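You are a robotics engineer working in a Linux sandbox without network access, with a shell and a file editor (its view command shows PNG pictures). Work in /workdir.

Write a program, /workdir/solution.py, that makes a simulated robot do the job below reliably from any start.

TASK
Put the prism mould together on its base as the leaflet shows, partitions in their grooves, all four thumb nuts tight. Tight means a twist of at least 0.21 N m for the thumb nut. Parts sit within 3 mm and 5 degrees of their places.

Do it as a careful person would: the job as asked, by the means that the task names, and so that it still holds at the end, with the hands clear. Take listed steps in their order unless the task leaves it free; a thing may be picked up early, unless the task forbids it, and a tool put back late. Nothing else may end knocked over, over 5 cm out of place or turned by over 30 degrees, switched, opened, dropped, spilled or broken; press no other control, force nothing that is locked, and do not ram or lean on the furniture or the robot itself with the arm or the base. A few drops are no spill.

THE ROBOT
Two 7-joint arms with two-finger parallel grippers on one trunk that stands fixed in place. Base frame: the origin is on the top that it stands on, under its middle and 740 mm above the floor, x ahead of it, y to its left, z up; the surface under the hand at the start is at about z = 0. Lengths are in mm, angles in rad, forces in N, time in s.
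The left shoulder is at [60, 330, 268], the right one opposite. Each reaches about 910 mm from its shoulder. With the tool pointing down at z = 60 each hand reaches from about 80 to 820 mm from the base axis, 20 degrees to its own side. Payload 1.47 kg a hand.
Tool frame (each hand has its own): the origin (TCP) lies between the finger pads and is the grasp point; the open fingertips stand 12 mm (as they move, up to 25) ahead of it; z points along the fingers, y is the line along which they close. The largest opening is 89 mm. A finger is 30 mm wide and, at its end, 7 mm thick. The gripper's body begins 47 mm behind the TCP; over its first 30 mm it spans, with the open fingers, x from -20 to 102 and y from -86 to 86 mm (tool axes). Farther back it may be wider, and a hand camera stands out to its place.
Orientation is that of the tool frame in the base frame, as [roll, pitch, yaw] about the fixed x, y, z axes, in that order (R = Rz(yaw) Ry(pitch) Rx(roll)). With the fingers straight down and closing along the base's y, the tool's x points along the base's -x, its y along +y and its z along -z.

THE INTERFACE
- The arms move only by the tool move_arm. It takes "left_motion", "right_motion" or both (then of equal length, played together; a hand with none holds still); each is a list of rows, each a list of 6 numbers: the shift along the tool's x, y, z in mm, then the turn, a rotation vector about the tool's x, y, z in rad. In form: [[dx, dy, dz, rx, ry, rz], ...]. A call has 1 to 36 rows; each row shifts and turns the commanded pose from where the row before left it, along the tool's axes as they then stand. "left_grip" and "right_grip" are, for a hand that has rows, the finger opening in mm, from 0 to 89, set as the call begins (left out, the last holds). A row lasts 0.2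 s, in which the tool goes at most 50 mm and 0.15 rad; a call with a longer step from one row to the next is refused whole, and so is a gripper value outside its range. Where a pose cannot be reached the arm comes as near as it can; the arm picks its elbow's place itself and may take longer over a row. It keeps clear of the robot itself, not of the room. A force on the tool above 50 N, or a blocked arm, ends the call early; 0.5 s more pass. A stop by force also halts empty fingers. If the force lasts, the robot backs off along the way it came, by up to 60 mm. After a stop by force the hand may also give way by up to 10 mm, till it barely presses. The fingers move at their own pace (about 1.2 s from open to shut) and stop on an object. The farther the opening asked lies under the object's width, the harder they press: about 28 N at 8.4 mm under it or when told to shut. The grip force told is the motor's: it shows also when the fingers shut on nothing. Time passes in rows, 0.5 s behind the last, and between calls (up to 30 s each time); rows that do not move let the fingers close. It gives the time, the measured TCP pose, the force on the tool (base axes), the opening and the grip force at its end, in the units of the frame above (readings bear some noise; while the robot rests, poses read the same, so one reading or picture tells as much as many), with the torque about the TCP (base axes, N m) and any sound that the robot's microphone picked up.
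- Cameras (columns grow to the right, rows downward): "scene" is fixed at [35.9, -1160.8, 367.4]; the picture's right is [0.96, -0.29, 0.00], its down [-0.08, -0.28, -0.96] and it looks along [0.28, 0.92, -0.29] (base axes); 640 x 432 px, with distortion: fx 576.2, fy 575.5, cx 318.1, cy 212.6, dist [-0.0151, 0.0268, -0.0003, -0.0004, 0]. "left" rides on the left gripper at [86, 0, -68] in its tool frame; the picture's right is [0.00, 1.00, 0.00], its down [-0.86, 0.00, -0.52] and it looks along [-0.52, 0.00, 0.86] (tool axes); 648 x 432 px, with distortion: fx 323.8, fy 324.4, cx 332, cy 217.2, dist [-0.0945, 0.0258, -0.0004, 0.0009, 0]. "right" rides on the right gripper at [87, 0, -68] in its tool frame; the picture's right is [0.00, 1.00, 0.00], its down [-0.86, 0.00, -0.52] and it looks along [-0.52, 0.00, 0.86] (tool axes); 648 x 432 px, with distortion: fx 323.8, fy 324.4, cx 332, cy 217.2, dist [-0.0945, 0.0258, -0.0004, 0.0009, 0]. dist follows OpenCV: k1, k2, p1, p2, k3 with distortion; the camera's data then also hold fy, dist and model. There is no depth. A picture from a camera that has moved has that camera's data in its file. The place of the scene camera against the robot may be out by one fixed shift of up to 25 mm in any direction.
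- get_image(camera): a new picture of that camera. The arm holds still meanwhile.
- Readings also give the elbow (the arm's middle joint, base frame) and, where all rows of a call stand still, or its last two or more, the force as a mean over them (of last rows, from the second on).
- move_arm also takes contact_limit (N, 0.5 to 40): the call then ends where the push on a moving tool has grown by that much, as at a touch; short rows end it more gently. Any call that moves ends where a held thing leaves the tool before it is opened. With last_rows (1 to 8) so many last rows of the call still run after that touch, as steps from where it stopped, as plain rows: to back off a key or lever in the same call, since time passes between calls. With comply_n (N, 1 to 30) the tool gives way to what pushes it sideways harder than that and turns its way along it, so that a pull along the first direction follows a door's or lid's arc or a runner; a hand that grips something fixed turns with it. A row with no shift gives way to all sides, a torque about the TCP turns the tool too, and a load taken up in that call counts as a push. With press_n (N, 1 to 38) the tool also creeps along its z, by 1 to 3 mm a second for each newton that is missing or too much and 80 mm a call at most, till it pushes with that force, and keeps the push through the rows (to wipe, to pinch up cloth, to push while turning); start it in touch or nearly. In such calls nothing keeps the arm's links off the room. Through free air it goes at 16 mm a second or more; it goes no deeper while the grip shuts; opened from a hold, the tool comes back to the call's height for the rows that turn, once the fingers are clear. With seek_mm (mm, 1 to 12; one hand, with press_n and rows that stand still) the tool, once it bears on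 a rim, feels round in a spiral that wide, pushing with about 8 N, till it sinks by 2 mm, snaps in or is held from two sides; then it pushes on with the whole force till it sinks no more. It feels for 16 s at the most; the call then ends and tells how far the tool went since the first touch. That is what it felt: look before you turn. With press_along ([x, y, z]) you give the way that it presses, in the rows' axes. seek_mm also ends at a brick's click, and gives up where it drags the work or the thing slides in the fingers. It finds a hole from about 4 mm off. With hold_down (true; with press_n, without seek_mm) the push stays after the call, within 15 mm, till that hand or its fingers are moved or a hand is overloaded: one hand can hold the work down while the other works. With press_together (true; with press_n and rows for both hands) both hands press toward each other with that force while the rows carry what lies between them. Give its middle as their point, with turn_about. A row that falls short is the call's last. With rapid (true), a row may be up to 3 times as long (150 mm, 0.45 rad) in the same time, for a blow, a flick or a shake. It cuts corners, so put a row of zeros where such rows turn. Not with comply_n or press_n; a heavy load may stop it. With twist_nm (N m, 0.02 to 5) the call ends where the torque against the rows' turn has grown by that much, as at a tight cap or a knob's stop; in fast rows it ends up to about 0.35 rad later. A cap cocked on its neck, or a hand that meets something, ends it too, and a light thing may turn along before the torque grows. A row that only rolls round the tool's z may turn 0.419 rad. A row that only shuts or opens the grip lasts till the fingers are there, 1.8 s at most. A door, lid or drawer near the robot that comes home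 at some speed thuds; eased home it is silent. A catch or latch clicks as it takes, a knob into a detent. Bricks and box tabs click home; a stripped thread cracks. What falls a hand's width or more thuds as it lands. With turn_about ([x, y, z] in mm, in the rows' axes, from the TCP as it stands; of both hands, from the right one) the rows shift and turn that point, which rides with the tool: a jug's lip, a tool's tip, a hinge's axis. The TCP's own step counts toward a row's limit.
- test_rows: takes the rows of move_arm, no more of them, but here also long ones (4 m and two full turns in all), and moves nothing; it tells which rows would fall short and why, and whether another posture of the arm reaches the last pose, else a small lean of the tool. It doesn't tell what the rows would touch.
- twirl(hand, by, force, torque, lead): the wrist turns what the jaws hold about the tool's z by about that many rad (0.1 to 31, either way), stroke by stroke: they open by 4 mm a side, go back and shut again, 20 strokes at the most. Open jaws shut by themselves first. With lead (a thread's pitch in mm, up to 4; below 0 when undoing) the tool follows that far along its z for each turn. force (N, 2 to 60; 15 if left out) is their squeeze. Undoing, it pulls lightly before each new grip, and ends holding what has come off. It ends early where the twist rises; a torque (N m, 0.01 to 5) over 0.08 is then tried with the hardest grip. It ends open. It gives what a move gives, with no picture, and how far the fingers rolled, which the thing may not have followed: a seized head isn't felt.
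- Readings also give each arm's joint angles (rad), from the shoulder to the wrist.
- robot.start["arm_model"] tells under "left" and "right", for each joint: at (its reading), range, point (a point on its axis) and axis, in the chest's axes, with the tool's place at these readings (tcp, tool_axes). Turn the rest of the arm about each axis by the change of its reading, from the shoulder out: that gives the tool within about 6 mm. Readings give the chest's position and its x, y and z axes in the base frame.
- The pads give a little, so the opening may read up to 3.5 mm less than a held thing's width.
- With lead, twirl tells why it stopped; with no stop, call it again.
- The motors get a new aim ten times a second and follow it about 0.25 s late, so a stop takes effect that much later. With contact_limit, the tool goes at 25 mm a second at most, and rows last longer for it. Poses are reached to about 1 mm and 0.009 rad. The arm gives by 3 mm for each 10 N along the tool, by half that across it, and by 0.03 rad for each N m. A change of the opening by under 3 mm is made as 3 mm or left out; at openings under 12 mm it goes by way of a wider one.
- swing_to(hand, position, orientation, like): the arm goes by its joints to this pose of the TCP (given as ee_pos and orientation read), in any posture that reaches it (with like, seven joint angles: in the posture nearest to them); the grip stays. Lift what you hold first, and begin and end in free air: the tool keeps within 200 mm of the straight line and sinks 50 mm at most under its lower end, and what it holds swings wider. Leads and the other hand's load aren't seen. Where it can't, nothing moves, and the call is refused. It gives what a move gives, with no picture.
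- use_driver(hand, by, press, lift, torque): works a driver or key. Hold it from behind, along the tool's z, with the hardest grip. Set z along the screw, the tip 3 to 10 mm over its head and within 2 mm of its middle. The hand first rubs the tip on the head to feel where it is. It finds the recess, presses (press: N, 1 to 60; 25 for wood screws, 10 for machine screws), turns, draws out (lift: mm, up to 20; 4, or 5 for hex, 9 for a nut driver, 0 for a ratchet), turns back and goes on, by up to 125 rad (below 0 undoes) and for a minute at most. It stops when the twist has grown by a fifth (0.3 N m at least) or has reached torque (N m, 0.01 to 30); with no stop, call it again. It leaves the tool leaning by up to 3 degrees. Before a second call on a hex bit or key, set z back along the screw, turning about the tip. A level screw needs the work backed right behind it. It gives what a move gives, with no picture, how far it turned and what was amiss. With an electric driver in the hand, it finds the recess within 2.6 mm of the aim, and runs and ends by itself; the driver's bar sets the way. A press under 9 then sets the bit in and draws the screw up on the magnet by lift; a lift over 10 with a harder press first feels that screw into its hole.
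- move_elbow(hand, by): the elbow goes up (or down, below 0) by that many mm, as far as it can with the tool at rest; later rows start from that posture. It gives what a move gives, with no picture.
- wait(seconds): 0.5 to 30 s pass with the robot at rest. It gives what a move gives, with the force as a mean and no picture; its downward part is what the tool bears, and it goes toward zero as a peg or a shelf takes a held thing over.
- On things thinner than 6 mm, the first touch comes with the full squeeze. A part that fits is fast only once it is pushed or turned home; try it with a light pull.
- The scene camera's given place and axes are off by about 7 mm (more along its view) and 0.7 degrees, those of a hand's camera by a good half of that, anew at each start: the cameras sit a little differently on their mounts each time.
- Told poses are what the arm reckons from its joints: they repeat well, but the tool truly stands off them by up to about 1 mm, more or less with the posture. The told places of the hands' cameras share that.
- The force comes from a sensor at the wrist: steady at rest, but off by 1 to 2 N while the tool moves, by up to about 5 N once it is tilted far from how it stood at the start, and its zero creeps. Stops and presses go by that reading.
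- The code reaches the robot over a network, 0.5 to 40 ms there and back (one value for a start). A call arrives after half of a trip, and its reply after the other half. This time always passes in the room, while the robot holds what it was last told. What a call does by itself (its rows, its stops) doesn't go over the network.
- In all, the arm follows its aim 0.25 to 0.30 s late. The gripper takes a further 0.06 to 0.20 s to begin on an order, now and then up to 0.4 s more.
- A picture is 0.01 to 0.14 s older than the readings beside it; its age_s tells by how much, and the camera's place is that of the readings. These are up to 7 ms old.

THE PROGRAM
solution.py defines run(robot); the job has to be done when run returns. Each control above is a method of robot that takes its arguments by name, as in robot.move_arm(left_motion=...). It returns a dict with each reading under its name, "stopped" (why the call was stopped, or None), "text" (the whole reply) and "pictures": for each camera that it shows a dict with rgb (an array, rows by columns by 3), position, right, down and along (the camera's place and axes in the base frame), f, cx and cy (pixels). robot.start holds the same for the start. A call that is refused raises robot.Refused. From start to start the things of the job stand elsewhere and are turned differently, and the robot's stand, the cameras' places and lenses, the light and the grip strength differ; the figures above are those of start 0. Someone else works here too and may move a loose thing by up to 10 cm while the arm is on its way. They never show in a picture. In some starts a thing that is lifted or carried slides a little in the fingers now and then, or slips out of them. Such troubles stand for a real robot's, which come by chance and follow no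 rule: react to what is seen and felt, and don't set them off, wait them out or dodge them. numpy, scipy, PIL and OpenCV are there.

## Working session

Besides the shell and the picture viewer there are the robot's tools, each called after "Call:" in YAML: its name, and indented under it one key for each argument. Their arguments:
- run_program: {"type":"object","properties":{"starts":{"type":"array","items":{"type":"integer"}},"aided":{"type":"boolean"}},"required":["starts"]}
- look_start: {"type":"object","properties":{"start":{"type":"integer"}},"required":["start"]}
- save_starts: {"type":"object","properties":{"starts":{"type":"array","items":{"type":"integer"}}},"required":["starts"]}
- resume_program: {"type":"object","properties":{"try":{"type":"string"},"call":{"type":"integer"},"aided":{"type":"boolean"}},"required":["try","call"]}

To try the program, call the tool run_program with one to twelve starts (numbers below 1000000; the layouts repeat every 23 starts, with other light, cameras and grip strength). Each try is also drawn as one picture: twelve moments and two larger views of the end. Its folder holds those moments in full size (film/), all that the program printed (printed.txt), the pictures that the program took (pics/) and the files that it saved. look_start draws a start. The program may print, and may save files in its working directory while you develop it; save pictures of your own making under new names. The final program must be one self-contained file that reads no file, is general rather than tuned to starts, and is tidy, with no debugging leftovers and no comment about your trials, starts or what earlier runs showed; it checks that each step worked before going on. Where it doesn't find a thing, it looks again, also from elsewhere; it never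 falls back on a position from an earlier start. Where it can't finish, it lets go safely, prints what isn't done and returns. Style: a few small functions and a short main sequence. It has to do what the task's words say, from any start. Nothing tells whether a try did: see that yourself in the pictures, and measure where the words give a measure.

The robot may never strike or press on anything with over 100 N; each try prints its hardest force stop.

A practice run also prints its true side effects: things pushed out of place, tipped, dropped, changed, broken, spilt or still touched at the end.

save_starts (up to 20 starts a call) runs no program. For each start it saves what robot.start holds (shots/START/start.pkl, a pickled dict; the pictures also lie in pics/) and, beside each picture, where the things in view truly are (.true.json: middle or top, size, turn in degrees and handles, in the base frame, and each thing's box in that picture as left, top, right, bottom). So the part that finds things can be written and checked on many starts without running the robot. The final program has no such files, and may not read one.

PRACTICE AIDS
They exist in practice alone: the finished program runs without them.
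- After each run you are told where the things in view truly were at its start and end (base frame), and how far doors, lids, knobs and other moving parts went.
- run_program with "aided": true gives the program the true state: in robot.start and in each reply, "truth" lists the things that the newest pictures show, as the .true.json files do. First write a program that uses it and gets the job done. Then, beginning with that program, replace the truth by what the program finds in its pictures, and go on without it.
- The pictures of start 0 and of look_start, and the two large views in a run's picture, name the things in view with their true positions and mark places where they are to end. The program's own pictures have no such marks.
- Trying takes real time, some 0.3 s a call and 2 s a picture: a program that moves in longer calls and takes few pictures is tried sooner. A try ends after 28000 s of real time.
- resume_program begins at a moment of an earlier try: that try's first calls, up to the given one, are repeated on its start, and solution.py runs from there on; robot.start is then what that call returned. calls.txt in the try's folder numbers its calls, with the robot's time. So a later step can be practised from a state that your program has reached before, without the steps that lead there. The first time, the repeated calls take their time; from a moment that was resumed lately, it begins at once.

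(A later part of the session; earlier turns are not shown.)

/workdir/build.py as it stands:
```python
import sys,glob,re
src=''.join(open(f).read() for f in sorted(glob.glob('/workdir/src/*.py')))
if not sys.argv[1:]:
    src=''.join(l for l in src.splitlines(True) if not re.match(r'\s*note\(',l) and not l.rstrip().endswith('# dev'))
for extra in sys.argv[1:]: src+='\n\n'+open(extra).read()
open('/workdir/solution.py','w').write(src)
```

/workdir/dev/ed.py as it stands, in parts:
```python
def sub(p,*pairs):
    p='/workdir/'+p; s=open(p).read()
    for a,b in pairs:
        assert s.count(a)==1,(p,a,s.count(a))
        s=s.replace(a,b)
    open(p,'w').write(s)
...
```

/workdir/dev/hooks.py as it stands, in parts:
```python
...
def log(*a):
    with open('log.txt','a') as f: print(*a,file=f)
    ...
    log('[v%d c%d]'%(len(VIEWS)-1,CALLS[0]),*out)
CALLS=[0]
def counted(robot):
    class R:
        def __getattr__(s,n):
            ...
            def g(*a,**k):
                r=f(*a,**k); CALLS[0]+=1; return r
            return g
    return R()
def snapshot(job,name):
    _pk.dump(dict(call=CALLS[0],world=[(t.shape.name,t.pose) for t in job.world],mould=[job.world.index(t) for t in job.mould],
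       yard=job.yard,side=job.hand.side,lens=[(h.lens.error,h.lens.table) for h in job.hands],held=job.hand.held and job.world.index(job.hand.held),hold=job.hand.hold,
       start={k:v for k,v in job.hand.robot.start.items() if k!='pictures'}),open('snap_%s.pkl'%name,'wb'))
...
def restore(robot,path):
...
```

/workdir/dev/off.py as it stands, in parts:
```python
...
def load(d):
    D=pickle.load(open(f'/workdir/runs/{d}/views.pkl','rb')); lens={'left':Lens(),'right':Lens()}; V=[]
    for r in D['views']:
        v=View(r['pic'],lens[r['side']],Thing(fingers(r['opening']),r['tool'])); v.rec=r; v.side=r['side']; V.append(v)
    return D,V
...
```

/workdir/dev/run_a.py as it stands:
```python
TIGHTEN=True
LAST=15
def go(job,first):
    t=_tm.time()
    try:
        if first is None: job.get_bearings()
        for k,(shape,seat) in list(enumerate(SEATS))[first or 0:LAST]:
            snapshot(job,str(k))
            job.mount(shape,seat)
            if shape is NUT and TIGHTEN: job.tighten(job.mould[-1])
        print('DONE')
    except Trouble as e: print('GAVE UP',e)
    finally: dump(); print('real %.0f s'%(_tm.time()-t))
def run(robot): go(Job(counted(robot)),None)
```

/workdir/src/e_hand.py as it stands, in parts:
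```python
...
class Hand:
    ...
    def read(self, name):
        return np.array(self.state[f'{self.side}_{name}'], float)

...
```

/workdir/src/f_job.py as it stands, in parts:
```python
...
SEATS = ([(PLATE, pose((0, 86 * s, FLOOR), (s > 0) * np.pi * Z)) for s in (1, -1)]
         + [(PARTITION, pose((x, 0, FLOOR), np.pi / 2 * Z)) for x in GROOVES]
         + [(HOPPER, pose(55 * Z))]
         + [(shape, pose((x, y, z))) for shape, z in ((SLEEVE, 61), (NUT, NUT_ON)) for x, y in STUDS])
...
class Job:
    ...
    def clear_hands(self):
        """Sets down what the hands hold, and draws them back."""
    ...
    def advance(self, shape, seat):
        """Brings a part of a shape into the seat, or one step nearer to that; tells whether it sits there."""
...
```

```bash
cd /workdir && echo ---100 && cut -c1-260 runs/032_start100/log.txt | head -70
```

```text
---100
   swing left ok [-0.61 -0.51 -0.23  2.01 -0.11  1.63 -2.38] [249. 590. 400.] dev 0.04 dq 1.29 t 2.3
   swing right ok [-0.15 -0.62  0.15  2.16 -0.17  1.84  2.29] [ 287. -371.  375.] dev 0.01 dq 1.32 t 2.5
   swing right ok [-0.07 -0.76  0.16  2.31 -0.13  1.84  2.38] [ 251. -343.  345.] dev 0.04 dq 0.16 t 1.6
   swing right ok [ 0.   -0.14  0.1   1.84 -0.21  1.71  2.45] [ 430. -345.  346.] dev 0.02 dq 0.62 t 2.3
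   swing right ok [ 0.08  0.12 -0.61  1.6  -0.27  1.53  1.85] [ 450. -625.  345.] dev 0.01 dq 0.73 t 1.8
   swing right ok [-0.08 -0.27 -0.67  1.91 -0.4   1.72  2.42] [ 243. -649.  346.] dev 0.01 dq 0.57 t 2.3
   swing right ok [ 0.31 -0.27 -0.13  2.09 -0.34  1.93  2.55] [ 321. -372.  322.] dev 0.05 dq 0.54 t 2.4
   swing right ok [ 0.69 -0.31  0.42  1.97 -0.04  1.77  2.64] [208. -54. 345.] dev 0.04 dq 0.50 t 2.1
   swing right ok [ 0.22  0.17  0.63  1.52 -0.33  1.75  2.41] [427. -54. 345.] dev 0.05 dq 0.49 t 1.5
   swing right ok [ 0.23 -0.29  0.27  2.39 -0.34  1.48  2.45] [ 339. -276.  218.] dev 0.03 dq 0.87 t 3.5
   swing right ok [-0.19 -0.82  0.03  2.7   0.01  1.17  0.13] [ 327. -376.  239.] dev 0.01 dq 2.32 t 3.5
   swing right ok [-0.41 -0.64 -0.38  2.61  0.24  1.34 -2.04] [ 288. -442.  226.] dev 0.03 dq 2.18 t 3.3
   swing right ok [-0.24 -0.77  0.07  2.63  0.01  1.37  2.65] [ 293. -375.  239.] dev 0.03 dq 4.68 t 6.1
[v10 c37] stock [('lea', 478, -343), ('hop', 315, -623), ('end', 253, -61), ('end', 119, -112), ('par', 368, -135), ('par', 375, -184), ('par', 367, -10), ('par', 479, -86), ('sle', 449, -609), ('sle', 461, -664), ('sle', 504, -722), ('sle', 589, -612), ('thu'
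[v10 c37] stock [('lea', 478, -343), ('hop', 315, -623), ('end', 253, -61), ('end', 119, -112), ('par', 368, -135), ('par', 375, -184), ('par', 367, -10), ('par', 479, -86), ('sle', 449, -609), ('sle', 461, -664), ('sle', 504, -722), ('sle', 589, -612), ('thu'
#### snapshot 0 call 37 clock 48.5
   swing right ok [-0.19 -0.59  0.74  2.33  0.02  1.53 -0.2 ] [ 307. -204.  266.] dev 0.01 dq 2.83 t 4.0
   swing right ok [-0.35  0.8   1.78  2.06 -0.72  1.77 -2.93] [256. -26. 210.] dev 0.01 dq 2.73 t 3.8
[v10 c41] test right hand would fall short: row 16 (row 16: the arm would meet the robot's body; short by 49.0 mm and 0.0 rad; another posture of the arm reaches the last pose)
[v11 c42] TROUBLE the right arm finds no way there [256. -26. 210.] 87.90 
   swing right ok [-0.06 -0.76  0.02  2.14 -0.14  1.89 -2.71] [ 258. -373.  404.] dev 0.05 dq 1.76 t 2.9
   swing right ok [ 0.04 -0.73 -0.34  2.26 -0.03  1.87 -2.54] [ 245. -395.  344.] dev 0.01 dq 0.33 t 1.1
   swing right ok [ 0.01 -0.11 -0.28  1.8   0.14  1.75 -2.62] [ 426. -395.  344.] dev 0.02 dq 0.62 t 1.8
   swing right ok [-0.25  0.05 -0.74  1.69  0.38  1.5  -1.82] [ 394. -676.  344.] dev 0.09 dq 0.79 t 1.9
   swing right ok [-0.47 -0.36 -0.8   1.96  0.06  1.59 -2.01] [ 176. -675.  344.] dev 0.04 dq 0.41 t 2.1
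   swing right ok [ 0.34 -0.4  -0.09  1.82  0.2   1.76 -2.36] [ 364. -202.  445.] dev 0.01 dq 0.85 t 1.9
   swing right ok [ 0.73 -0.41  0.01  2.09  0.24  1.72 -2.4 ] [237. -90. 345.] dev 0.01 dq 0.38 t 2.0
   swing right ok [ 0.59 -0.02 -0.25  1.74  0.31  1.58 -2.04] [ 445. -115.  344.] dev 0.08 dq 0.39 t 2.1
[v17 c64] stock [('lea', 478, -343), ('hop', 315, -623), ('end', 253, -61), ('end', 119, -112), ('par', 368, -135), ('par', 375, -184), ('par', 368, -10), ('par', 478, -86), ('sle', 449, -609), ('sle', 461, -664), ('sle', 504, -721), ('sle', 589, -612), ('thu'
[v17 c64] stock [('lea', 478, -343), ('hop', 315, -623), ('end', 253, -61), ('end', 119, -112), ('par', 368, -135), ('par', 375, -184), ('par', 368, -10), ('par', 478, -86), ('sle', 449, -609), ('sle', 461, -664), ('sle', 504, -721), ('sle', 589, -612), ('thu'
   swing right ok [ 0.13 -0.07  0.84  1.95  0.09  1.48 -2.7 ] [270.  14. 266.] dev 0.03 dq 1.01 t 2.0
   swing right ok [-0.35  0.8   1.78  2.06 -0.71  1.77 -2.93] [256. -26. 210.] dev 0.01 dq 0.97 t 1.8
[v17 c68] test right hand would fall short: row 16 (row 16: the arm would meet the robot's body; short by 44.0 mm and 0.0 rad; another posture of the arm reaches the last pose)
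[v18 c69] TROUBLE the right arm finds no way there [256. -26. 210.] 120.50 
   swing right ok [-0.06 -0.76  0.02  2.14 -0.14  1.9  -2.71] [ 258. -372.  404.] dev 0.05 dq 1.76 t 3.7
   swing right ok [ 0.04 -0.73 -0.34  2.26 -0.03  1.87 -2.54] [ 245. -396.  344.] dev 0.01 dq 0.33 t 1.1
   swing right ok [ 0.01 -0.11 -0.28  1.8   0.14  1.75 -2.62] [ 424. -396.  344.] dev 0.01 dq 0.62 t 2.4
   swing right ok [-0.25  0.05 -0.74  1.69  0.38  1.5  -1.82] [ 395. -675.  344.] dev 0.10 dq 0.79 t 2.6
   swing right ok [-0.47 -0.36 -0.8   1.96  0.06  1.59 -2.01] [ 175. -676.  344.] dev 0.01 dq 0.41 t 2.1
   swing right ok [ 0.34 -0.4  -0.09  1.82  0.2   1.76 -2.36] [ 364. -205.  445.] dev 0.00 dq 0.82 t 2.6
   swing right ok [ 0.73 -0.41  0.01  2.09  0.24  1.72 -2.4 ] [236. -90. 345.] dev 0.00 dq 0.39 t 1.9
   swing right ok [ 0.59 -0.02 -0.25  1.74  0.31  1.58 -2.04] [ 445. -115.  345.] dev 0.08 dq 0.39 t 2.1
[v24 c91] stock [('lea', 478, -343), ('hop', 315, -623), ('end', 254, -61), ('end', 119, -112), ('par', 368, -135), ('par', 375, -184), ('par', 367, -10), ('par', 479, -86), ('sle', 449, -609), ('sle', 461, -664), ('sle', 504, -721), ('sle', 589, -612), ('thu'
[v24 c91] stock [('lea', 478, -343), ('hop', 315, -623), ('end', 254, -61), ('end', 119, -112), ('par', 368, -135), ('par', 375, -184), ('par', 367, -10), ('par', 479, -86), ('sle', 449, -609), ('sle', 461, -664), ('sle', 504, -721), ('sle', 589, -612), ('thu'
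   swing right ok [ 0.14 -0.07  0.83  1.95  0.09  1.48 -2.69] [270.  14. 267.] dev 0.13 dq 1.01 t 1.9
   swing right ok [-0.35  0.8   1.78  2.05 -0.72  1.77 -2.93] [256. -26. 210.] dev 0.01 dq 1.07 t 1.9
[v24 c95] test right hand would fall short: row 16 (row 16: the arm would meet the robot's body; short by 49.0 mm and 0.0 rad; another posture of the arm reaches the last pose)
[v25 c96] TROUBLE the right arm finds no way there [256. -26. 210.] 157.70 
   swing right ok [-0.06 -0.76  0.02  2.14 -0.14  1.89 -2.71] [ 257. -373.  403.] dev 0.05 dq 1.76 t 2.8
   swing right ok [ 0.04 -0.73 -0.34  2.26 -0.03  1.87 -2.54] [ 246. -396.  344.] dev 0.01 dq 0.33 t 1.2
   swing right ok [ 0.01 -0.11 -0.28  1.8   0.14  1.75 -2.62] [ 424. -396.  344.] dev 0.01 dq 0.62 t 2.4
   swing right ok [-0.25  0.05 -0.74  1.69  0.38  1.5  -1.82] [ 394. -676.  345.] dev 0.10 dq 0.79 t 1.8
   swing right ok [-0.47 -0.36 -0.8   1.96  0.06  1.59 -2.01] [ 173. -675.  344.] dev 0.02 dq 0.41 t 1.5
   swing right ok [ 0.34 -0.4  -0.09  1.82  0.2   1.76 -2.36] [ 364. -201.  445.] dev 0.02 dq 0.83 t 1.9
   swing right ok [ 0.73 -0.41  0.01  2.09  0.24  1.72 -2.4 ] [237. -91. 345.] dev 0.00 dq 0.37 t 1.9
   swing right ok [ 0.59 -0.02 -0.25  1.74  0.31  1.58 -2.04] [ 445. -115.  344.] dev 0.09 dq 0.39 t 2.1
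[v31 c118] stock [('lea', 478, -343), ('hop', 315, -623), ('end', 253, -61), ('end', 119, -112), ('par', 368, -135), ('par', 375, -184), ('par', 368, -10), ('par', 479, -86), ('sle', 449, -609), ('sle', 461, -664), ('sle', 504, -721), ('sle', 589, -612), ('thu
[v31 c118] stock [('lea', 478, -343), ('hop', 315, -623), ('end', 253, -61), ('end', 119, -112), ('par', 368, -135), ('par', 375, -184), ('par', 368, -10), ('par', 479, -86), ('sle', 449, -609), ('sle', 461, -664), ('sle', 504, -721), ('sle', 589, -612), ('thu
   swing right ok [ 0.13 -0.07  0.84  1.95  0.09  1.48 -2.7 ] [271.  14. 267.] dev 0.04 dq 1.01 t 1.9
   swing right ok [-0.34  0.8   1.78  2.05 -0.71  1.77 -2.93] [256. -26. 210.] dev 0.01 dq 0.97 t 1.9
[v31 c122] test right hand would fall short: row 16 (row 16: the arm would meet the robot's body; short by 47.0 mm and 0.0 rad; another posture of the arm reaches the last pose)
[v32 c123] TROUBLE the right arm finds no way there [256. -26. 210.] 190.60 
   swing right ok [-0.06 -0.76  0.02  2.14 -0.14  1.89 -2.71] [ 258. -372.  404.] dev 0.05 dq 1.76 t 2.9
   swing right ok [ 0.04 -0.73 -0.34  2.26 -0.03  1.87 -2.54] [ 245. -395.  344.] dev 0.01 dq 0.33 t 1.1
   swing right ok [ 0.01 -0.11 -0.28  1.8   0.14  1.75 -2.62] [ 426. -396.  344.] dev 0.01 dq 0.62 t 1.6
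   swing right ok [-0.25  0.05 -0.74  1.69  0.38  1.5  -1.82] [ 394. -674.  345.] dev 0.10 dq 0.79 t 2.6
   swing right ok [-0.47 -0.36 -0.8   1.96  0.06  1.59 -2.01] [ 174. -675.  344.] dev 0.05 dq 0.41 t 1.5
   swing right ok [ 0.34 -0.4  -0.09  1.82  0.2   1.76 -2.36] [ 364. -204.  445.] dev 0.01 dq 0.86 t 2.6
   swing right ok [ 0.73 -0.41  0.01  2.09  0.24  1.72 -2.4 ] [236. -90. 345.] dev 0.00 dq 0.39 t 2.0
   swing right ok [ 0.59 -0.02 -0.25  1.74  0.31  1.58 -2.04] [ 446. -116.  344.] dev 0.09 dq 0.39 t 1.5
```

```bash
cd /workdir && echo ---111 && cut -c1-300 runs/032_start111/log.txt | tail -42
```

```text
---111
#### snapshot 9 call 322 clock 473.0
   swing right ok [ 0.85  0.31 -1.46  1.73  0.48  1.19  0.99] [ 572. -536.  330.] dev 0.03 dq 2.33 t 4.1
   swing right ok [ 0.53  0.51 -1.3   1.84  0.52  1.2   1.15] [ 499. -611.  210.] dev 0.02 dq 0.33 t 1.9
[v54 c326] trip sleeve [ 498. -611.   -2.] [ 396. -466.   59.] lean 0.00 cost 15.79
[v55 c328] hover 0.92 D[ 1.09  0.08 -0.12] r[-0.1 -0.3  0.8]
[v55 c331] gripped 16.30 27.9 [ 1.1 -0.6 -0.9] D[-0.36  0.12 -0.23] r[ 0.8  4.9 -4.1]
[v56 c332] held 0.58 D[-0.08  0.19  0.13] r[ 0.8  4.7 -4.1] 0.16 16.30
[v57 c335] slide [np.float32(0.64), np.float32(0.26), np.float32(0.2), np.float32(0.17), np.float32(0.18)] D[0.03 0.05 0.05] r[ 0. -0.  0.]
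[v57 c335] mould 0.86 D[-0.48  0.26 -0.17] r[-0.1 -0.1  0.5]
[v57 c336] aimed D[-0.15 -0.02 -0.47] r[ 2.4 -2.8  1. ] [ 0.9 -0.6 -1.3] [ 0.08  0.13 -0.02]
[v57 c343] felt [ 0.25  0.36 -0.07] [ 0.4 -0.6  0. ] [ 0.09  0.11 -0.02]
[v58 c347] mould 0.91 D[ 0.25 -0.15  0.31] r[-0.1 -0.1 -0.4]
[v58 c347] placed [0.65 0.58 0.5 ] D[ 0.   -0.22 -0.  ] r[0.1 0.  0. ]
#### snapshot 10 call 348 clock 509.5
   swing right ok [ 1.97 -0.51 -2.39  1.55 -0.36  1.22 -0.36] [ 547. -654.  210.] dev 0.09 dq 1.07 t 2.1
[v58 c351] trip sleeve [ 547. -653.   -2.] [ 396. -274.   59.] lean 0.00 cost 20.19
[v59 c353] hover 0.94 D[ 0.88 -0.05 -0.04] r[-0.1 -0.2 -0. ]
[v59 c356] gripped 16.30 27.7 [ 1.  -0.6 -0.7] D[0.26 0.32 0.61] r[ 2.5 -1.7  0.1]
[v60 c357] held 0.70 D[-0.99  0.42  0.  ] r[ 2.5 -1.6  0.1] 0.32 16.30
[v61 c361] slide [np.float32(0.65), np.float32(0.29), np.float32(0.21), np.float32(0.11), np.float32(0.16)] D[0.02 0.02 0.13] r[0. 0. 0.]
[v61 c361] mould 0.83 D[-1.39 -0.17 -0.4 ] r[-0.   0.   0.2]
[v61 c362] aimed D[-0.46 -0.25 -0.53] r[-2.9  6.5  0.6] [ 1.1 -0.8 -1. ] [ 0.12  0.15 -0.02]
[v61 c369] felt [ 0.65 -0.14  0.07] [ 0.1 -1.  -0.4] [ 0.13  0.14 -0.02]
[v62 c373] mould 0.88 D[ 0.14 -0.06  0.03] r[0.  0.1 0. ]
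[v62 c373] placed [0.72 0.48 0.43] D[-0.17  0.49 -0.02] r[-0.1 -0.1  0. ]
#### snapshot 11 call 374 clock 545.9
   swing right ok [ 2.56  0.31 -2.53  2.15 -0.67  0.41 -2.22] [ 623. -315.  424.] dev 0.08 dq 1.20 t 2.1
   swing right ok [ 1.01  0.69 -2.31  2.2  -2.64 -1.25 -2.09] [ 242. -538.  289.] dev 0.01 dq 2.03 t 3.2
   swing right ok [ 0.95  0.52 -2.25  2.39 -2.71 -1.13 -2.1 ] [ 193. -522.  210.] dev 0.04 dq 0.19 t 1.0
[v62 c379] trip thumb nut [ 147. -456.   -2.] [ 224. -275.   92.] lean 0.00 cost 16.90
[v63 c381] hover 0.85 D[0.78 0.77 0.11] r[-0.  -0.1  0. ]
[v63 c384] gripped 28.10 27.7 [ 0.5 -0.7 -1. ] D[-0.08  0.81  0.02] r[1.5 1.9 1.9]
[v64 c385] held 0.57 D[-0.66  0.6  -0.1 ] r[1.5 1.8 1.9] 0.56 28.10
[v65 c388] slide [np.float32(0.7), np.float32(0.68), np.float32(0.18), np.float32(0.13), np.float32(0.25)] D[-0.02 -0.05 -0.12] r[-0. -0. -0.]
[v65 c388] mould 0.91 D[ 1.29  0.61 -0.12] r[ 0.  -0.   0.5]
[v65 c389] aimed D[ 0.15 -0.39  0.08] r[ 5.8  0.1 -1.4] [ 0.9 -0.9 -1.6] [ 0.11  0.12 -0.02]
[v65 c394] felt [-0.31  0.44  0.69] [ 0.8 -1.1 -1.1] [ 0.15  0.1  -0.03]
[v66 c398] mould 0.92 D[-0.05 -0.14  0.2 ] r[ 0.   0.  -0.2]
[v66 c398] placed [0.78 0.69 0.43] D[ 0.56 -0.06  0.02] r[ 0. -0.  0.]
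[v67 c401] TROUBLE the right arm finds no way there [ 283. -254.  210.] 581.90 
[v68 c405] TROUBLE the right arm finds no way there [ 283. -254.  210.] 587.80 
[v69 c409] TROUBLE the right arm finds no way there [ 283. -254.  210.] 593.50 
```

```bash
cd /workdir && echo ---109 && grep -n "TROUBLE\|snapshot" runs/032_start109/log.txt | cut -c1-200 | head -20; n=$(grep -n "TROUBLE" runs/032_start109/log.txt | head -1 | cut -d: -f1); sed -n "$((n-18)),$((n+8))p" runs/032_start109/log.txt | cut -c1-300
```

```text
---109
16:#### snapshot 0 call 37 clock 48.6
28:#### snapshot 1 call 65 clock 124.2
40:#### snapshot 2 call 91 clock 162.0
55:#### snapshot 3 call 122 clock 212.1
67:#### snapshot 4 call 149 clock 250.4
73:[v29 c162] TROUBLE the right hand didn't get there [ 323. -338.  163.] 274.00 
74:[v30 c168] TROUBLE the right hand was stopped on its way (stopped in row 12 (right hand): the force on the tool passed its limit at 58 N (the readings are from after the stop); the commanded pose i
100:[v48 c233] TROUBLE the mould is not where it was [ 317. -344.  114.] 393.30 
115:[v58 c271] TROUBLE the mould is not where it was [ 317. -345.  114.] 453.30 
131:[v68 c310] TROUBLE the mould is not where it was [ 317. -346.  115.] 517.80 
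146:[v78 c348] TROUBLE the mould is not where it was [ 317. -346.  114.] 578.10 
161:[v88 c386] TROUBLE the mould is not where it was [ 317. -346.  114.] 639.90 
180:[v102 c436] TROUBLE the mould is not where it was [ 316. -345.  114.] 721.50 
199:[v116 c486] TROUBLE the mould is not where it was [ 315. -345.  114.] 805.00 
215:[v126 c525] TROUBLE the mould is not where it was [ 315. -345.  113.] 860.50 
234:[v140 c575] TROUBLE the mould is not where it was [ 315. -344.  113.] 944.80 
249:[v150 c613] TROUBLE the mould is not where it was [ 315. -345.  113.] 1007.20 
#### snapshot 3 call 122 clock 212.1
   swing right ok [ 0.29 -0.74  0.44  2.75  0.14  0.84  0.59] [ 322. -137.  209.] dev 0.01 dq 1.11 t 2.1
[v22 c125] trip partition [ 349. -138.   -3.] [ 310. -395.   13.] lean -0.30 cost 16.87
[v23 c127] hover 0.95 D[ 0.04  0.59 -0.14] r[-0.  -0.1 -2.3]
[v23 c130] gripped 10.00 27.3 [-0.9 -0.6  0.2] D[ 0.27  0.01 -0.25] r[-7.7 -3.8 -2.8]
[v24 c131] held 0.74 D[-0.06  0.47  0.1 ] r[-7.7 -4.  -1.9] 0.78 10.00
[v25 c135] slide [np.float32(0.74), np.float32(0.8), np.float32(0.77), np.float32(0.66), np.float32(0.61)] D[-0.01 -0.11 -2.48] r[-0.   0.   0.2]
[v25 c135] mould 0.91 D[-0.01  0.12 -0.12] r[-0.  -0.2 -0.1]
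[v25 c137] aimed D[-0.22 -0.24 -0.29] r[-3.4 -0.3 -2.5] [ 0.1  0.  -4.8] [-0.01 -0.05  0.  ]
[v25 c144] felt [ 0.2  -0.16 -3.21] [-0.4  0.6 -3.9] [-0.07 -0.12  0.04]
[v26 c148] mould 0.93 D[ 0.19 -0.31  0.04] r[-0.  -0.2  0. ]
[v26 c148] placed [0.88 0.74 0.63] D[-0.32 -0.54 -0.05] r[0.2 0.1 1.6]
#### snapshot 4 call 149 clock 250.4
   swing right ok [-0.14 -0.46  0.78  2.51  0.29  0.71  0.26] [402. -88. 210.] dev 0.02 dq 2.43 t 3.5
[v26 c152] trip partition [428. -84.  -2.] [ 310. -345.   13.] lean -0.30 cost 16.24
[v27 c154] hover 0.93 D[-0.46  0.59 -0.05] r[-0.  -0.  -2.5]
[v27 c157] gripped 10.00 27.8 [-0.7 -0.2  0.1] D[0.1  0.16 0.04] r[2.7 0.1 2.7]
[v28 c158] held 0.77 D[-0.03  0.44  0.16] r[ 2.7 -0.2  3.1] 0.32 10.00
[v29 c162] TROUBLE the right hand didn't get there [ 323. -338.  163.] 274.00 
[v30 c168] TROUBLE the right hand was stopped on its way (stopped in row 12 (right hand): the force on the tool passed its limit at 58 N (the readings are from after the stop); the commanded pose is now the measured one) [ 348. -289.   55.] 283.10 
   swing right ok [-2.28  0.86  2.54  2.22 -0.3   2.   -2.71] [ 256. -370.  344.] dev 0.06 dq 3.62 t 4.8
   swing right ok [-1.85  0.56  1.93  1.8  -0.24  1.77 -2.19] [ 426. -395.  343.] dev 0.05 dq 0.59 t 1.6
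   swing right ok [-1.41  0.43  0.73  1.24 -0.02  1.8  -2.27] [ 419. -686.  344.] dev 0.03 dq 1.20 t 2.3
   swing right ok [-0.96 -0.26 -0.41  1.96  0.19  1.61 -2.15] [ 174. -675.  343.] dev 0.04 dq 1.11 t 2.3
   swing right ok [-0.17 -0.35 -0.24  1.93  0.33  1.53 -2.32] [ 434. -413.  408.] dev 0.02 dq 0.75 t 1.8
   swing right ok [ 0.73 -0.41  0.    2.1   0.24  1.71 -2.4 ] [236. -89. 344.] dev 0.00 dq 0.89 t 1.9
   swing right ok [ 0.59 -0.02 -0.25  1.74  0.31  1.58 -2.04] [ 445. -115.  343.] dev 0.08 dq 0.38 t 2.2
```

```bash
cd /workdir && sed -n 148,170p runs/032_start109/calls.txt | cut -c1-400; cat show.py; ls runs/032_start109 runs/032_start109/film
```

```text
148 248.9 s get_image
149 250.4 s move_arm
150 253.2 s move_arm
151 256.7 s swing_to
152 256.7 s test_rows
153 258.3 s move_arm
154 258.3 s get_image
155 259.7 s move_arm
156 261.7 s move_arm
157 263.1 s move_arm
158 263.1 s get_image
159 271.0 s move_arm
160 273.2 s move_arm
161 274.0 s move_arm
162 274.0 s get_image
163 275.8 s move_arm
164 276.8 s move_arm
165 277.6 s move_arm
166 280.4 s move_arm
167 283.1 s move_arm
168 283.2 s get_image
169 284.2 s move_arm
170 286.6 s move_arm
exec(open('dev/off.py').read())
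# show.py run views(comma) [scale] [box] [raw]
D,V=load(sys.argv[1]); sc=float(sys.argv[3]) if len(sys.argv)>3 else 1
box=eval(sys.argv[4]) if len(sys.argv)>4 else None; raw=len(sys.argv)>5
ims=[]
for k in eval('['+sys.argv[2]+']'):
    W,h=scene(V[k]); im=draw(V[k],[] if raw else [t for t in W if t.shape is not COLUMN],W,sc,box)
    cv2.putText(im,str(k),(5,20),0,.7,(0,255,0),2); ims.append(im)
save('a',ims,max(1,1400//ims[0].shape[1]))
runs/032_start109:
calls.txt
film
film.png
log.txt
pics
printed.txt
snap_0.pkl
snap_1.pkl
snap_2.pkl
snap_3.pkl
snap_4.pkl
solution.py
views.pkl

runs/032_start109/film:
00_0s.png
01_33s.png
02_88s.png
03_126s.png
04_182s.png
05_231s.png
06_327s.png
07_413s.png
08_576s.png
09_790s.png
10_880s.png
11_1007s.png
```

View /workdir/runs/032_start109/film.png

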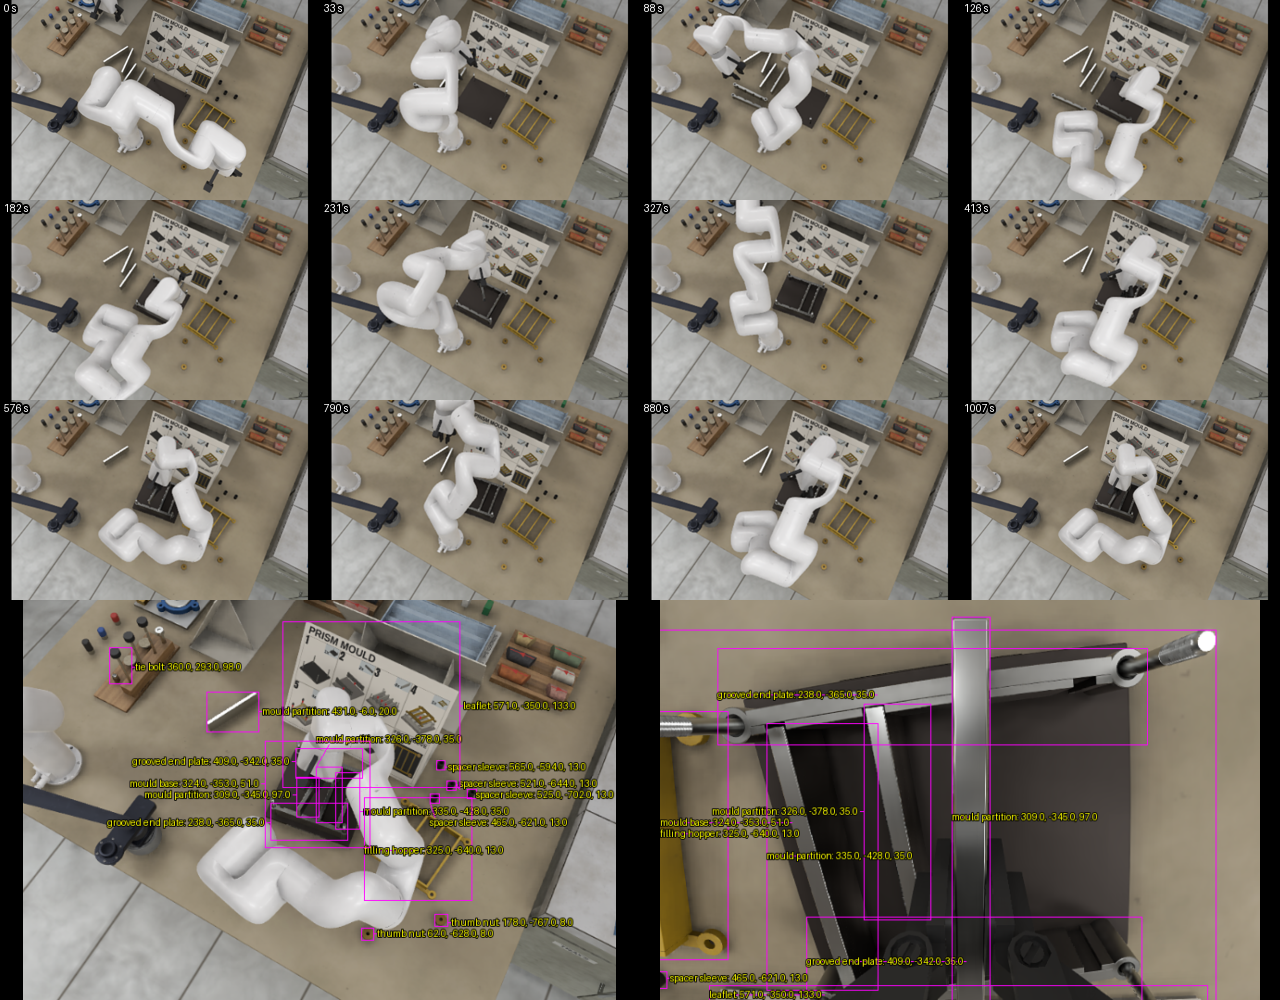

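```bash
cd /workdir && cat dev/res.sh dev/run_r.py dev/off.py dev/fake.py dev/ed.py; cat t17.py; python3 - <<'E'
import pickle,numpy as np
np.set_printoptions(suppress=True,precision=2,linewidth=200)
S=pickle.load(open('runs/032_start109/snap_4.pkl','rb'))
m=S['start']['arm_model']['right']
for k,v in m.items(): print(k,np.array(v))
E
```

```text
#!/bin/bash
# res.sh run snapshot first  -> builds a resuming solution and prints the call number
cd /workdir
echo "def run(robot): go(restore(counted(robot),'/workdir/runs/$1/snap_$2.pkl'),${3:-$2})" > dev/run_r.py
python3 build.py dev/hooks.py dev/run_a.py dev/run_r.py && python3 -c "import solution" && grep "snapshot $2 " runs/$1/log.txt
def run(robot): go(restore(counted(robot),'/workdir/runs/030_start13/snap_4.pkl'),4)
"""offline helpers: exec the src files and rebuild views"""
import glob,pickle,json,sys,time
exec(''.join(open(f).read() for f in sorted(glob.glob('/workdir/src/*.py'))))
np.set_printoptions(suppress=True, linewidth=200, precision=2)
SH={s.name:s for s in globals().values() if isinstance(s,Shape)}
def load(d):
    D=pickle.load(open(f'/workdir/runs/{d}/views.pkl','rb')); lens={'left':Lens(),'right':Lens()}; V=[]
    for r in D['views']:
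        v=View(r['pic'],lens[r['side']],Thing(fingers(r['opening']),r['tool'])); v.rec=r; v.side=r['side']; V.append(v)
    return D,V
def draw(view,things,world=None,scale=1,box=None,col=(255,0,0)):
    im=view.data['rgb'].copy()
    x0,y0=(0,0) if box is None else box[:2]
    if box is not None: im=im[box[1]:box[3],box[0]:box[2]]
    im=cv2.resize(im,None,fx=scale,fy=scale,interpolation=cv2.INTER_CUBIC)
    for t in things:
        e=view.edges(t,things if world is None else world)
        if len(e)==0: continue
        uv=(view.project(apply(t.pose,e[:,:3]))-(x0,y0)+0.5)*scale-0.5
        for p in uv: cv2.circle(im,tuple(np.round(p*16).astype(int)),10,col,-1,cv2.LINE_AA,4)
    return im
def save(name,ims,cols=2):
    if not isinstance(ims,list): ims=[ims]
    ims=[np.dstack([(i*255).clip(0,255)]*3).astype(np.uint8) if i.ndim==2 else i for i in ims]
    h=max(i.shape[0] for i in ims); w=max(i.shape[1] for i in ims); cols=min(cols,len(ims)); rows=-(-len(ims)//cols)
    M=np.zeros((h*rows,w*cols,3),np.uint8)
    for k,i in enumerate(ims): M[k//cols*h:k//cols*h+i.shape[0],k%cols*w:k%cols*w+i.shape[1]]=i
    cv2.imwrite('/workdir/v/'+name+'.png',M[...,::-1])
def truth(start):
    out={}
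    for f in glob.glob(f'/workdir/shots/{start%23}/pics/*.true.json'):
        for t in json.load(open(f))['things']: out[(t['name'],tuple(t['centre']))]=t
    return list(out.values())
def calibrated(d):
    D,V=load(d); lens=V[-1].lens; base=Thing(BASE,D['base']); lens.learn_table(V)
    base.pose=pose(base.place*(1,1,0),turn_of(base.pose)*Z)
    for reach in (10,4): fit([base],V,[base],(8,8,1,.0003,.0003,.05),reach=reach,lens=lens)
    world=[Thing(COLUMN,pose((60,y,0))) for y in (330,-330)]+[Thing(COLUMN,pose()),base]
    return D,V,base,world
def scene(v):
    """things as known when view v was taken"""
    v.lens.error=v.rec['error']; v.lens.table=v.rec['table']
    W=[Thing(SH[n],T.copy()) for n,T in v.rec['world']]
    return W, (W[v.rec['held']] if v.rec['held'] else None)
"""kinematic stand-in for the robot, for testing the planning offline"""
exec(open('/workdir/dev/off.py').read())
class _tm: time=staticmethod(time.time)
def note(*a): pass
SHARE=[0]
class Refused(Exception): pass
class Fake:
    Refused=Refused
    def __init__(s,start):
        s.start=start; s.arm={k:Arm(start,k) for k in ('left','right')}
        s.q={k:np.array(start[k+'_joint angles'],float) for k in s.arm}; s.w={k:89. for k in s.arm}; s.clock=0; s.width=lambda side:0; s.path=[]
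    def T(s,k): return s.arm[k].forward(s.q[k][None])[0][0]
    def reply(s,stopped=None):
        r=dict(stopped=stopped,text='',clock=s.clock)
        for k in s.arm:
            T=s.T(k); r.update({k+'_ee_pos':T[:3,3],k+'_orientation':Rotation.from_matrix(T[:3,:3]).as_euler('xyz'),k+'_joint angles':s.q[k],k+'_gripper_width':s.w[k],k+'_wrist_force':np.zeros(3),k+'_moment':np.zeros(3),k+'_grip_force':0})
        return r
    def follow(s,k,rows):
        T,q,a=s.T(k),s.q[k][None],s.arm[k]; ok=True
        for r in rows:
            T=T@pose(r[:3],r[3:]); q,good=a.solve(q,T[None],5)
            for _ in range(40):
                if a.slack(q)[0]>0: break
                q,good=a.solve(np.clip(q,a.low+.03,a.high-.03),T[None],2)
            ok&=bool(good[0]) and a.slack(q)[0]>0
        return q[0],ok
    def move_arm(s,**kw):
        for k in s.arm:
            if k+'_motion' in kw:
                assert len(kw[k+'_motion'])<=36
                s.q[k],ok=s.follow(k,kw[k+'_motion']); s.clock+=0.2*len(kw[k+'_motion'])+.5
                if k+'_grip' in kw: s.w[k]=max(kw[k+'_grip'],s.width(k) if kw[k+'_grip']==0 else 0)
                if not ok: return s.reply('blocked')
        return s.reply()
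    def test_rows(s,**kw):
        k=next(iter(kw))[:-7]; return dict(text='ok' if s.follow(k,kw[k+'_motion'])[1] else 'fall short')
    def swing_to(s,hand,like,**kw):
        s.clock+=1+np.abs(s.q[hand]-like).max(); s.q[hand]=np.array(like); s.path.append(s.T(hand)[:3,3].round()); return s.reply()
def fake(run,name):
    S=pickle.load(open(f'/workdir/runs/{run}/snap_{name}.pkl','rb')); robot=Fake(S['start']); job=Job(robot)
    job.world[:]=[Thing(SH[n],T) for n,T in S['world']]; job.mould=[job.world[k] for k in S['mould']]; job.base=job.mould[0]
    job.yard=cv2.convexHull(np.float32([t.place[:2] for t in job.world if t.shape in (BASE,*GRASPS)]))
    job.hand=[h for h in job.hands if h.side==S['side']][0]
    return job,robot
import traceback
def blind():
    g=globals(); g['fit']=lambda *a,**k:1.0; g['see_slide']=lambda *a:None; g['print']=lambda *a,**k:None
    Hand.look=lambda s:None; Job.take_stock=lambda s,v:None; Job.find_in_seat=lambda *a:False
    def survey(s): s.hand.look_at(s.base.place+(0,0,0),440); return []
    Job.survey=survey
    def seated(s,thing,T,view): thing.pose=T; s.mould.append(thing); return True
    Job.is_seated=seated
    cl=Hand.clasp
    def clasp(s,thing,grasp): s.robot.width=lambda side:grasp.width; cl(s,thing,grasp)
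    Hand.clasp=clasp
    lo=Hand.lower
    def lower(s,height,limit):
        if s.held: height=max(height,s.tool[2,3]-apply(s.held.pose,s.held.shape.cloud)[:,2].min()) 
        return lo(s,height,limit)
    Hand.lower=lower
    def note(*a):
        if a[0]=='TROUBLE': EV.append('!'+str(a[1])+'@'+'<'.join(f.name for f in traceback.extract_tb(a[1].__traceback__)[:0:-1][:3]))
        if a[0]=='drag': EV.append('drag%d%s'%(a[2],a[4][:2]))
        if a[0]=='trip': EV.append(a[1][0]+'%.2f'%a[5])
    g['note']=note
EV=[]
def say(*a): sys.stdout.write(' '.join(map(str,a))+'\n'); sys.stdout.flush()
def sub(p,*pairs):
    p='/workdir/'+p; s=open(p).read()
    for a,b in pairs:
        assert s.count(a)==1,(p,a,s.count(a))
        s=s.replace(a,b)
    open(p,'w').write(s)
def cut(p,a,b,new):
    p='/workdir/'+p; s=open(p).read(); i=s.index(a); j=s.index(b,i) if b else len(s)
    open(p,'w').write(s[:i]+new+s[j:])
exec(open('dev/fake.py').read())
job,robot=fake(sys.argv[1],sys.argv[2]); blind()
job.hand.swing_directly(job.hand.plan([[downward(0,0,job.base.place+300*Z)]],89)[0][2]); job.helper.park()
n0=note
def note(*a):
    if a[0] in('drag','trip','TROUBLE'): say(*a[:7],'%.0f'%(time.time()-t))
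Job.survey=lambda s,*a: s.hand.look_at(s.base.place,440) and []
t=time.time()
for shape,seat in SEATS[int(sys.argv[2]):int(sys.argv[3])]: job.mount(shape,seat)
say('ok',time.time()-t)
at [-1.55 -0.27 -0.    2.1  -0.    1.31  1.59]
range [[-3.05  3.05]
 [-2.02  2.06]
 [-3.05  3.05]
 [-0.05  3.16]
 [-3.05  3.05]
 [-1.66  3.11]
 [-3.05  3.05]]
point [[  60.  -330.     0. ]
 [  60.  -330.     0. ]
 [  58.  -253.   282.7]
 [  59.1 -303.7  296.5]
 [  66.7 -654.5  282.9]
 [  66.7 -654.5  282.9]
 [  68.3 -730.5  185.9]]
axis [[ 0.    0.    1.  ]
 [ 1.    0.03  0.  ]
 [-0.01  0.26  0.96]
 [ 1.    0.02  0.  ]
 [ 0.02 -0.97 -0.26]
 [ 1.    0.02  0.  ]
 [ 0.   -0.   -1.  ]]
slides [False False False False False False False]
tcp [  68.3 -730.7   36.1]
tool_axes [[-1.  0.  0.]
 [ 0.  1. -0.]
 [ 0. -0. -1.]]
```

```bash
cd /workdir && python3 - <<'E'
exec(open('dev/ed.py').read())
sub('dev/hooks.py',("r=f(*a,**k); CALLS[0]+=1; return r","""r=f(*a,**k); CALLS[0]+=1
                if n=='move_arm' and (VERBOSE or 'short' in r['text']):
                    sd='left' if 'left_motion' in k else 'right'
                    log('  c%d'%CALLS[0],len(k[sd+'_motion']),'rows',r['stopped'],'|',' '.join(l for l in r['text'].split('\\n') if not l.startswith(('left','right','chest','clock')) or 'short' in l)[:500],np.array(r[sd+'_ee_pos']),np.array(r[sd+'_joint angles']))
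                return r"""),("CALLS=[0]\n","CALLS=[0]; VERBOSE=False\n"))
E
cat > dev/run_t.py <<'E'
VERBOSE=True
def run(robot):
    job=restore(counted(robot),'/workdir/runs/032_start109/snap_4.pkl')
    try:
        job.advance(*SEATS[4])
    except Trouble as e:
        log('TROUBLE',e)
        for T in job.hand.way_to_rest: log(T[:3,3].round(),T[:3,0],T[:3,2])
        try: job.clear_hands()
        except Trouble as e: log('TROUBLE',e)
E
python3 build.py dev/hooks.py dev/run_a.py dev/run_t.py
```

```text
(no output)
```

Call:
resume_program:
  try: "runs/032_start109"
  call: 149

```text
start 109: the program ran to its end; ended at 284 s after 18 calls; force stops 1, the hardest at 64 N; side effects: pm wall1 is still touched; picture: runs/033_start109/film.png
truly, at the start (base frame, mm): mould partition middle [431.0, -6.0, 20.0], turned -113.0 degrees; mould partition middle [428.0, -85.0, 20.0], turned -80.0 degrees; mould partition middle [349.0, -139.0, 20.0], turned -90.0 degrees; mould partition middle [354.0, -202.0, 20.0], turned -88.0 degrees; filling hopper middle [325.0, -640.0, 13.0], turned -98.0 degrees; spacer sleeve middle [465.0, -621.0, 13.0], turned -85.0 degrees; spacer sleeve middle [565.0, -594.0, 13.0], turned -86.0 degrees; spacer sleeve middle [525.0, -702.0, 13.0], turned -82.0 degrees; spacer sleeve middle [521.0, -644.0, 13.0], turned -107.0 degrees; thumb nut middle [84.0, -419.0, 8.0], turned -113.0 degrees; thumb nut middle [178.0, -576.0, 8.0], turned -98.0 degrees; thumb nut middle [62.0, -628.0, 8.0], turned -102.0 degrees; thumb nut middle [178.0, -767.0, 8.0], turned -124.0 degrees; tie bolt middle [480.0, 293.0, 98.0], turned -90.0 degrees; tie bolt middle [420.0, 293.0, 98.0], turned -90.0 degrees; tie bolt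 middle [360.0, 293.0, 98.0], turned -90.0 degrees
truly, at the end (base frame, mm): grooved end plate middle [404.0, -352.0, 35.0], turned 95.0 degrees; grooved end plate middle [232.0, -367.0, 35.0], turned -85.0 degrees; mould partition middle [431.0, -6.0, 20.0], turned -113.0 degrees; mould partition middle [344.0, -298.0, 48.0], turned 156.0 degrees; mould partition middle [321.0, -384.0, 35.0], turned 95.0 degrees; mould partition middle [326.0, -434.0, 35.0], turned -85.0 degrees; filling hopper middle [325.0, -640.0, 13.0], turned -98.0 degrees; spacer sleeve middle [465.0, -621.0, 13.0], turned -85.0 degrees; spacer sleeve middle [565.0, -594.0, 13.0], turned -86.0 degrees; spacer sleeve middle [525.0, -702.0, 13.0], turned -82.0 degrees; spacer sleeve middle [521.0, -644.0, 13.0], turned -107.0 degrees; thumb nut middle [84.0, -419.0, 8.0], turned -113.0 degrees; thumb nut middle [178.0, -576.0, 8.0], turned -98.0 degrees; thumb nut middle [62.0, -628.0, 8.0], turned -102.0 degrees; thumb nut middle [178.0, -767.0, 8.0], turned -124.0 degrees; mould base middle [318.0, -360.0, 51.0], turned -85.0 degrees
```

```bash
cd /workdir && cut -c1-700 runs/033_start109/log.txt
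```

```text
  c150 1 rows None |  [ 317.5 -394.7  209.5] [-0.89 -0.54  0.62  2.48  0.19  1.41  2.7 ]
  c151 1 rows None |  [ 317.5 -394.8  209.5] [-0.89 -0.54  0.62  2.48  0.19  1.41  2.7 ]
   swing right ok [-0.14 -0.46  0.78  2.51  0.29  0.71  0.26] [402. -89. 210.] dev 0.02 dq 2.43 t 3.6
[v-1 c153] trip partition [428. -84.  -2.] [ 310. -345.   13.] lean -0.30 cost 16.24
  c154 5 rows None |  [401.4 -89.1  99.4] [-0.43 -0.16  1.11  2.64  0.02  0.31  0.5 ]
[v0 c155] hover 0.95 D[-0.39  0.47 -0.1 ] r[-0.  -0.1 -3.1]
  c156 2 rows None |  [412.5 -87.7  67.4] [-1.31 -0.14  1.97  2.63 -0.07  0.19  0.57]
  c157 7 rows None |  [420.7 -86.8  36.7] [-1.67 -0.26  2.37  2.6   0.2   0.1   0.37]
  c158 1 rows None |  [420.7 -86.5  36.9] [-1.67 -0.26  2.37  2.6   0.2   0.1   0.37]
[v0 c158] gripped 10.00 27.8 [-0.5  0.   0.3] D[ 0.7  -0.36  0.18] r[ 1.4 -2.   0.5]
[v1 c159] held 0.81 D[0.14 0.39 0.11] r[ 1.4 -2.2  1.3] 0.33 10.00
  c160 36 rows None |  [ 355.6 -301.9  163.5] [-2.08  0.43  2.33  2.5  -0.44  1.28  2.94]
  c161 10 rows None | right hand out of reach, approached as far as the arm can: row 8 (row 8: joint 1, 3, 7 at its end (1 is at the shoulder); short by 7.0 mm and 0.087 rad) [ 322.7 -338.7  163.7] [-3.06  0.38  3.06  2.57 -0.06  1.25  3.06]
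  c162 3 rows None | right hand out of reach, approached as far as the arm can: row 1 (row 1: joint 1, 3, 7 at its end (1 is at the shoulder); short by 4.0 mm and 0.052 rad) [ 322.8 -338.8  163.7] [-3.06  0.38  3.06  2.57 -0.06  1.25  3.06]
TROUBLE the right hand didn't get there
[ 317. -345.   52.] [-0.96  0.    0.3 ] [-0.3   0.   -0.96]
[ 317. -345.  163.] [-0.96  0.    0.3 ] [-0.3   0.   -0.96]
[ 317. -345.  163.] [-0.96  0.    0.3 ] [-0.3   0.   -0.96]
[ 353. -308.  163.] [-0.75 -0.59  0.3 ] [-0.23 -0.18 -0.96]
[ 382. -263.  163.] [-0.23 -0.93  0.3 ] [-0.07 -0.29 -0.96]
[ 404. -210.  163.] [ 0.39 -0.87  0.3 ] [ 0.12 -0.27 -0.96]
[ 418. -151.  163.] [ 0.84 -0.45  0.3 ] [ 0.26 -0.14 -0.96]
[421. -86. 163.] [0.94 0.17 0.3 ] [ 0.29  0.05 -0.96]
[421. -86.  97.] [0.94 0.17 0.3 ] [ 0.29  0.05 -0.96]
[421. -86.  37.] [0.94 0.17 0.3 ] [ 0.29  0.05 -0.96]
  c163 2 rows None |  [249.1 589.8 400. ] [-0.56 -0.52 -0.26  2.   -0.13  1.64 -2.37]
  c164 2 rows None |  [ 322.7 -338.7  165.1] [-3.06  0.38  3.06  2.57 -0.06  1.25  3.06]
  c165 36 rows None | right hand out of reach, approached as far as the arm can: row 1 (row 1: joint 1, 3, 7 at its end (1 is at the shoulder); short by 4.0 mm and 0.052 rad) [ 322.7 -338.7  165. ] [-3.06  0.38  3.06  2.57 -0.06  1.25  3.06]
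  c166 11 rows None |  [ 326.4 -356.3   69.1] [-2.54  0.19  2.5   2.69 -0.26  0.91  3.01]
  c167 32 rows stopped in row 12 (right hand): the force on the tool passed its limit at 64 N (the readings are from after the stop); the commanded pose is now the measured one | stops so far: 1, the hardest at 64 N stopped in row 12 (right hand): the force on the tool passed its limit at 64 N (the readings are from after the stop); the commanded pose is now the measured one [ 348.3 -287.8   56.7] [-2.26  0.16  2.49  2.73 -0.43  0.75  2.58]
TROUBLE the right hand was stopped on its way (stopped in row 12 (right hand): the force on the tool passed its limit at 64 N (the readings are from after the stop); the commanded pose is now the measured one)
```

```bash
cd /workdir && for d in runs/02[3-9]_* runs/03[0-2]_*; do grep -B1 " test " $d/log.txt 2>/dev/null | grep -v '^--' | paste - - | sed -E 's/ +/ /g' | sed -E 's/dev .*\] test//; s/right hand would fall short: //; s/another posture.*//' | awk -v d=$(basename $d) '{print d, $0}' | head -3; done | cut -c1-230; echo; cat runs/02[3-9]_*/log.txt runs/03[0-2]_*/log.txt | grep -c "trip"; cat runs/02[3-9]_*/log.txt runs/03[0-2]_*/log.txt | grep -c REFUSED;  cat runs/02[3-9]_*/log.txt runs/03[0-2]_*/log.txt | grep -c "swing"
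```

```text
031_start13  swing left ok [-1.32 -0.47 1.03 2.37 -2.58 -1.25 0.44] [290. 280. 210.]  left hand would fall short: row 3, 4 (row 3: the arm would meet the robot's body; short by 35.0 mm and 0.0 rad; 
032_start100  swing right ok [-0.35 0.8 1.78 2.06 -0.72 1.77 -2.93] [256. -26. 210.]  row 16 (row 16: the arm would meet the robot's body; short by 49.0 mm and 0.0 rad; 
032_start100  swing right ok [-0.35 0.8 1.78 2.06 -0.71 1.77 -2.93] [256. -26. 210.]  row 16 (row 16: the arm would meet the robot's body; short by 44.0 mm and 0.0 rad; 
032_start100  swing right ok [-0.35 0.8 1.78 2.05 -0.72 1.77 -2.93] [256. -26. 210.]  row 16 (row 16: the arm would meet the robot's body; short by 49.0 mm and 0.0 rad; 

450
0
3156
```

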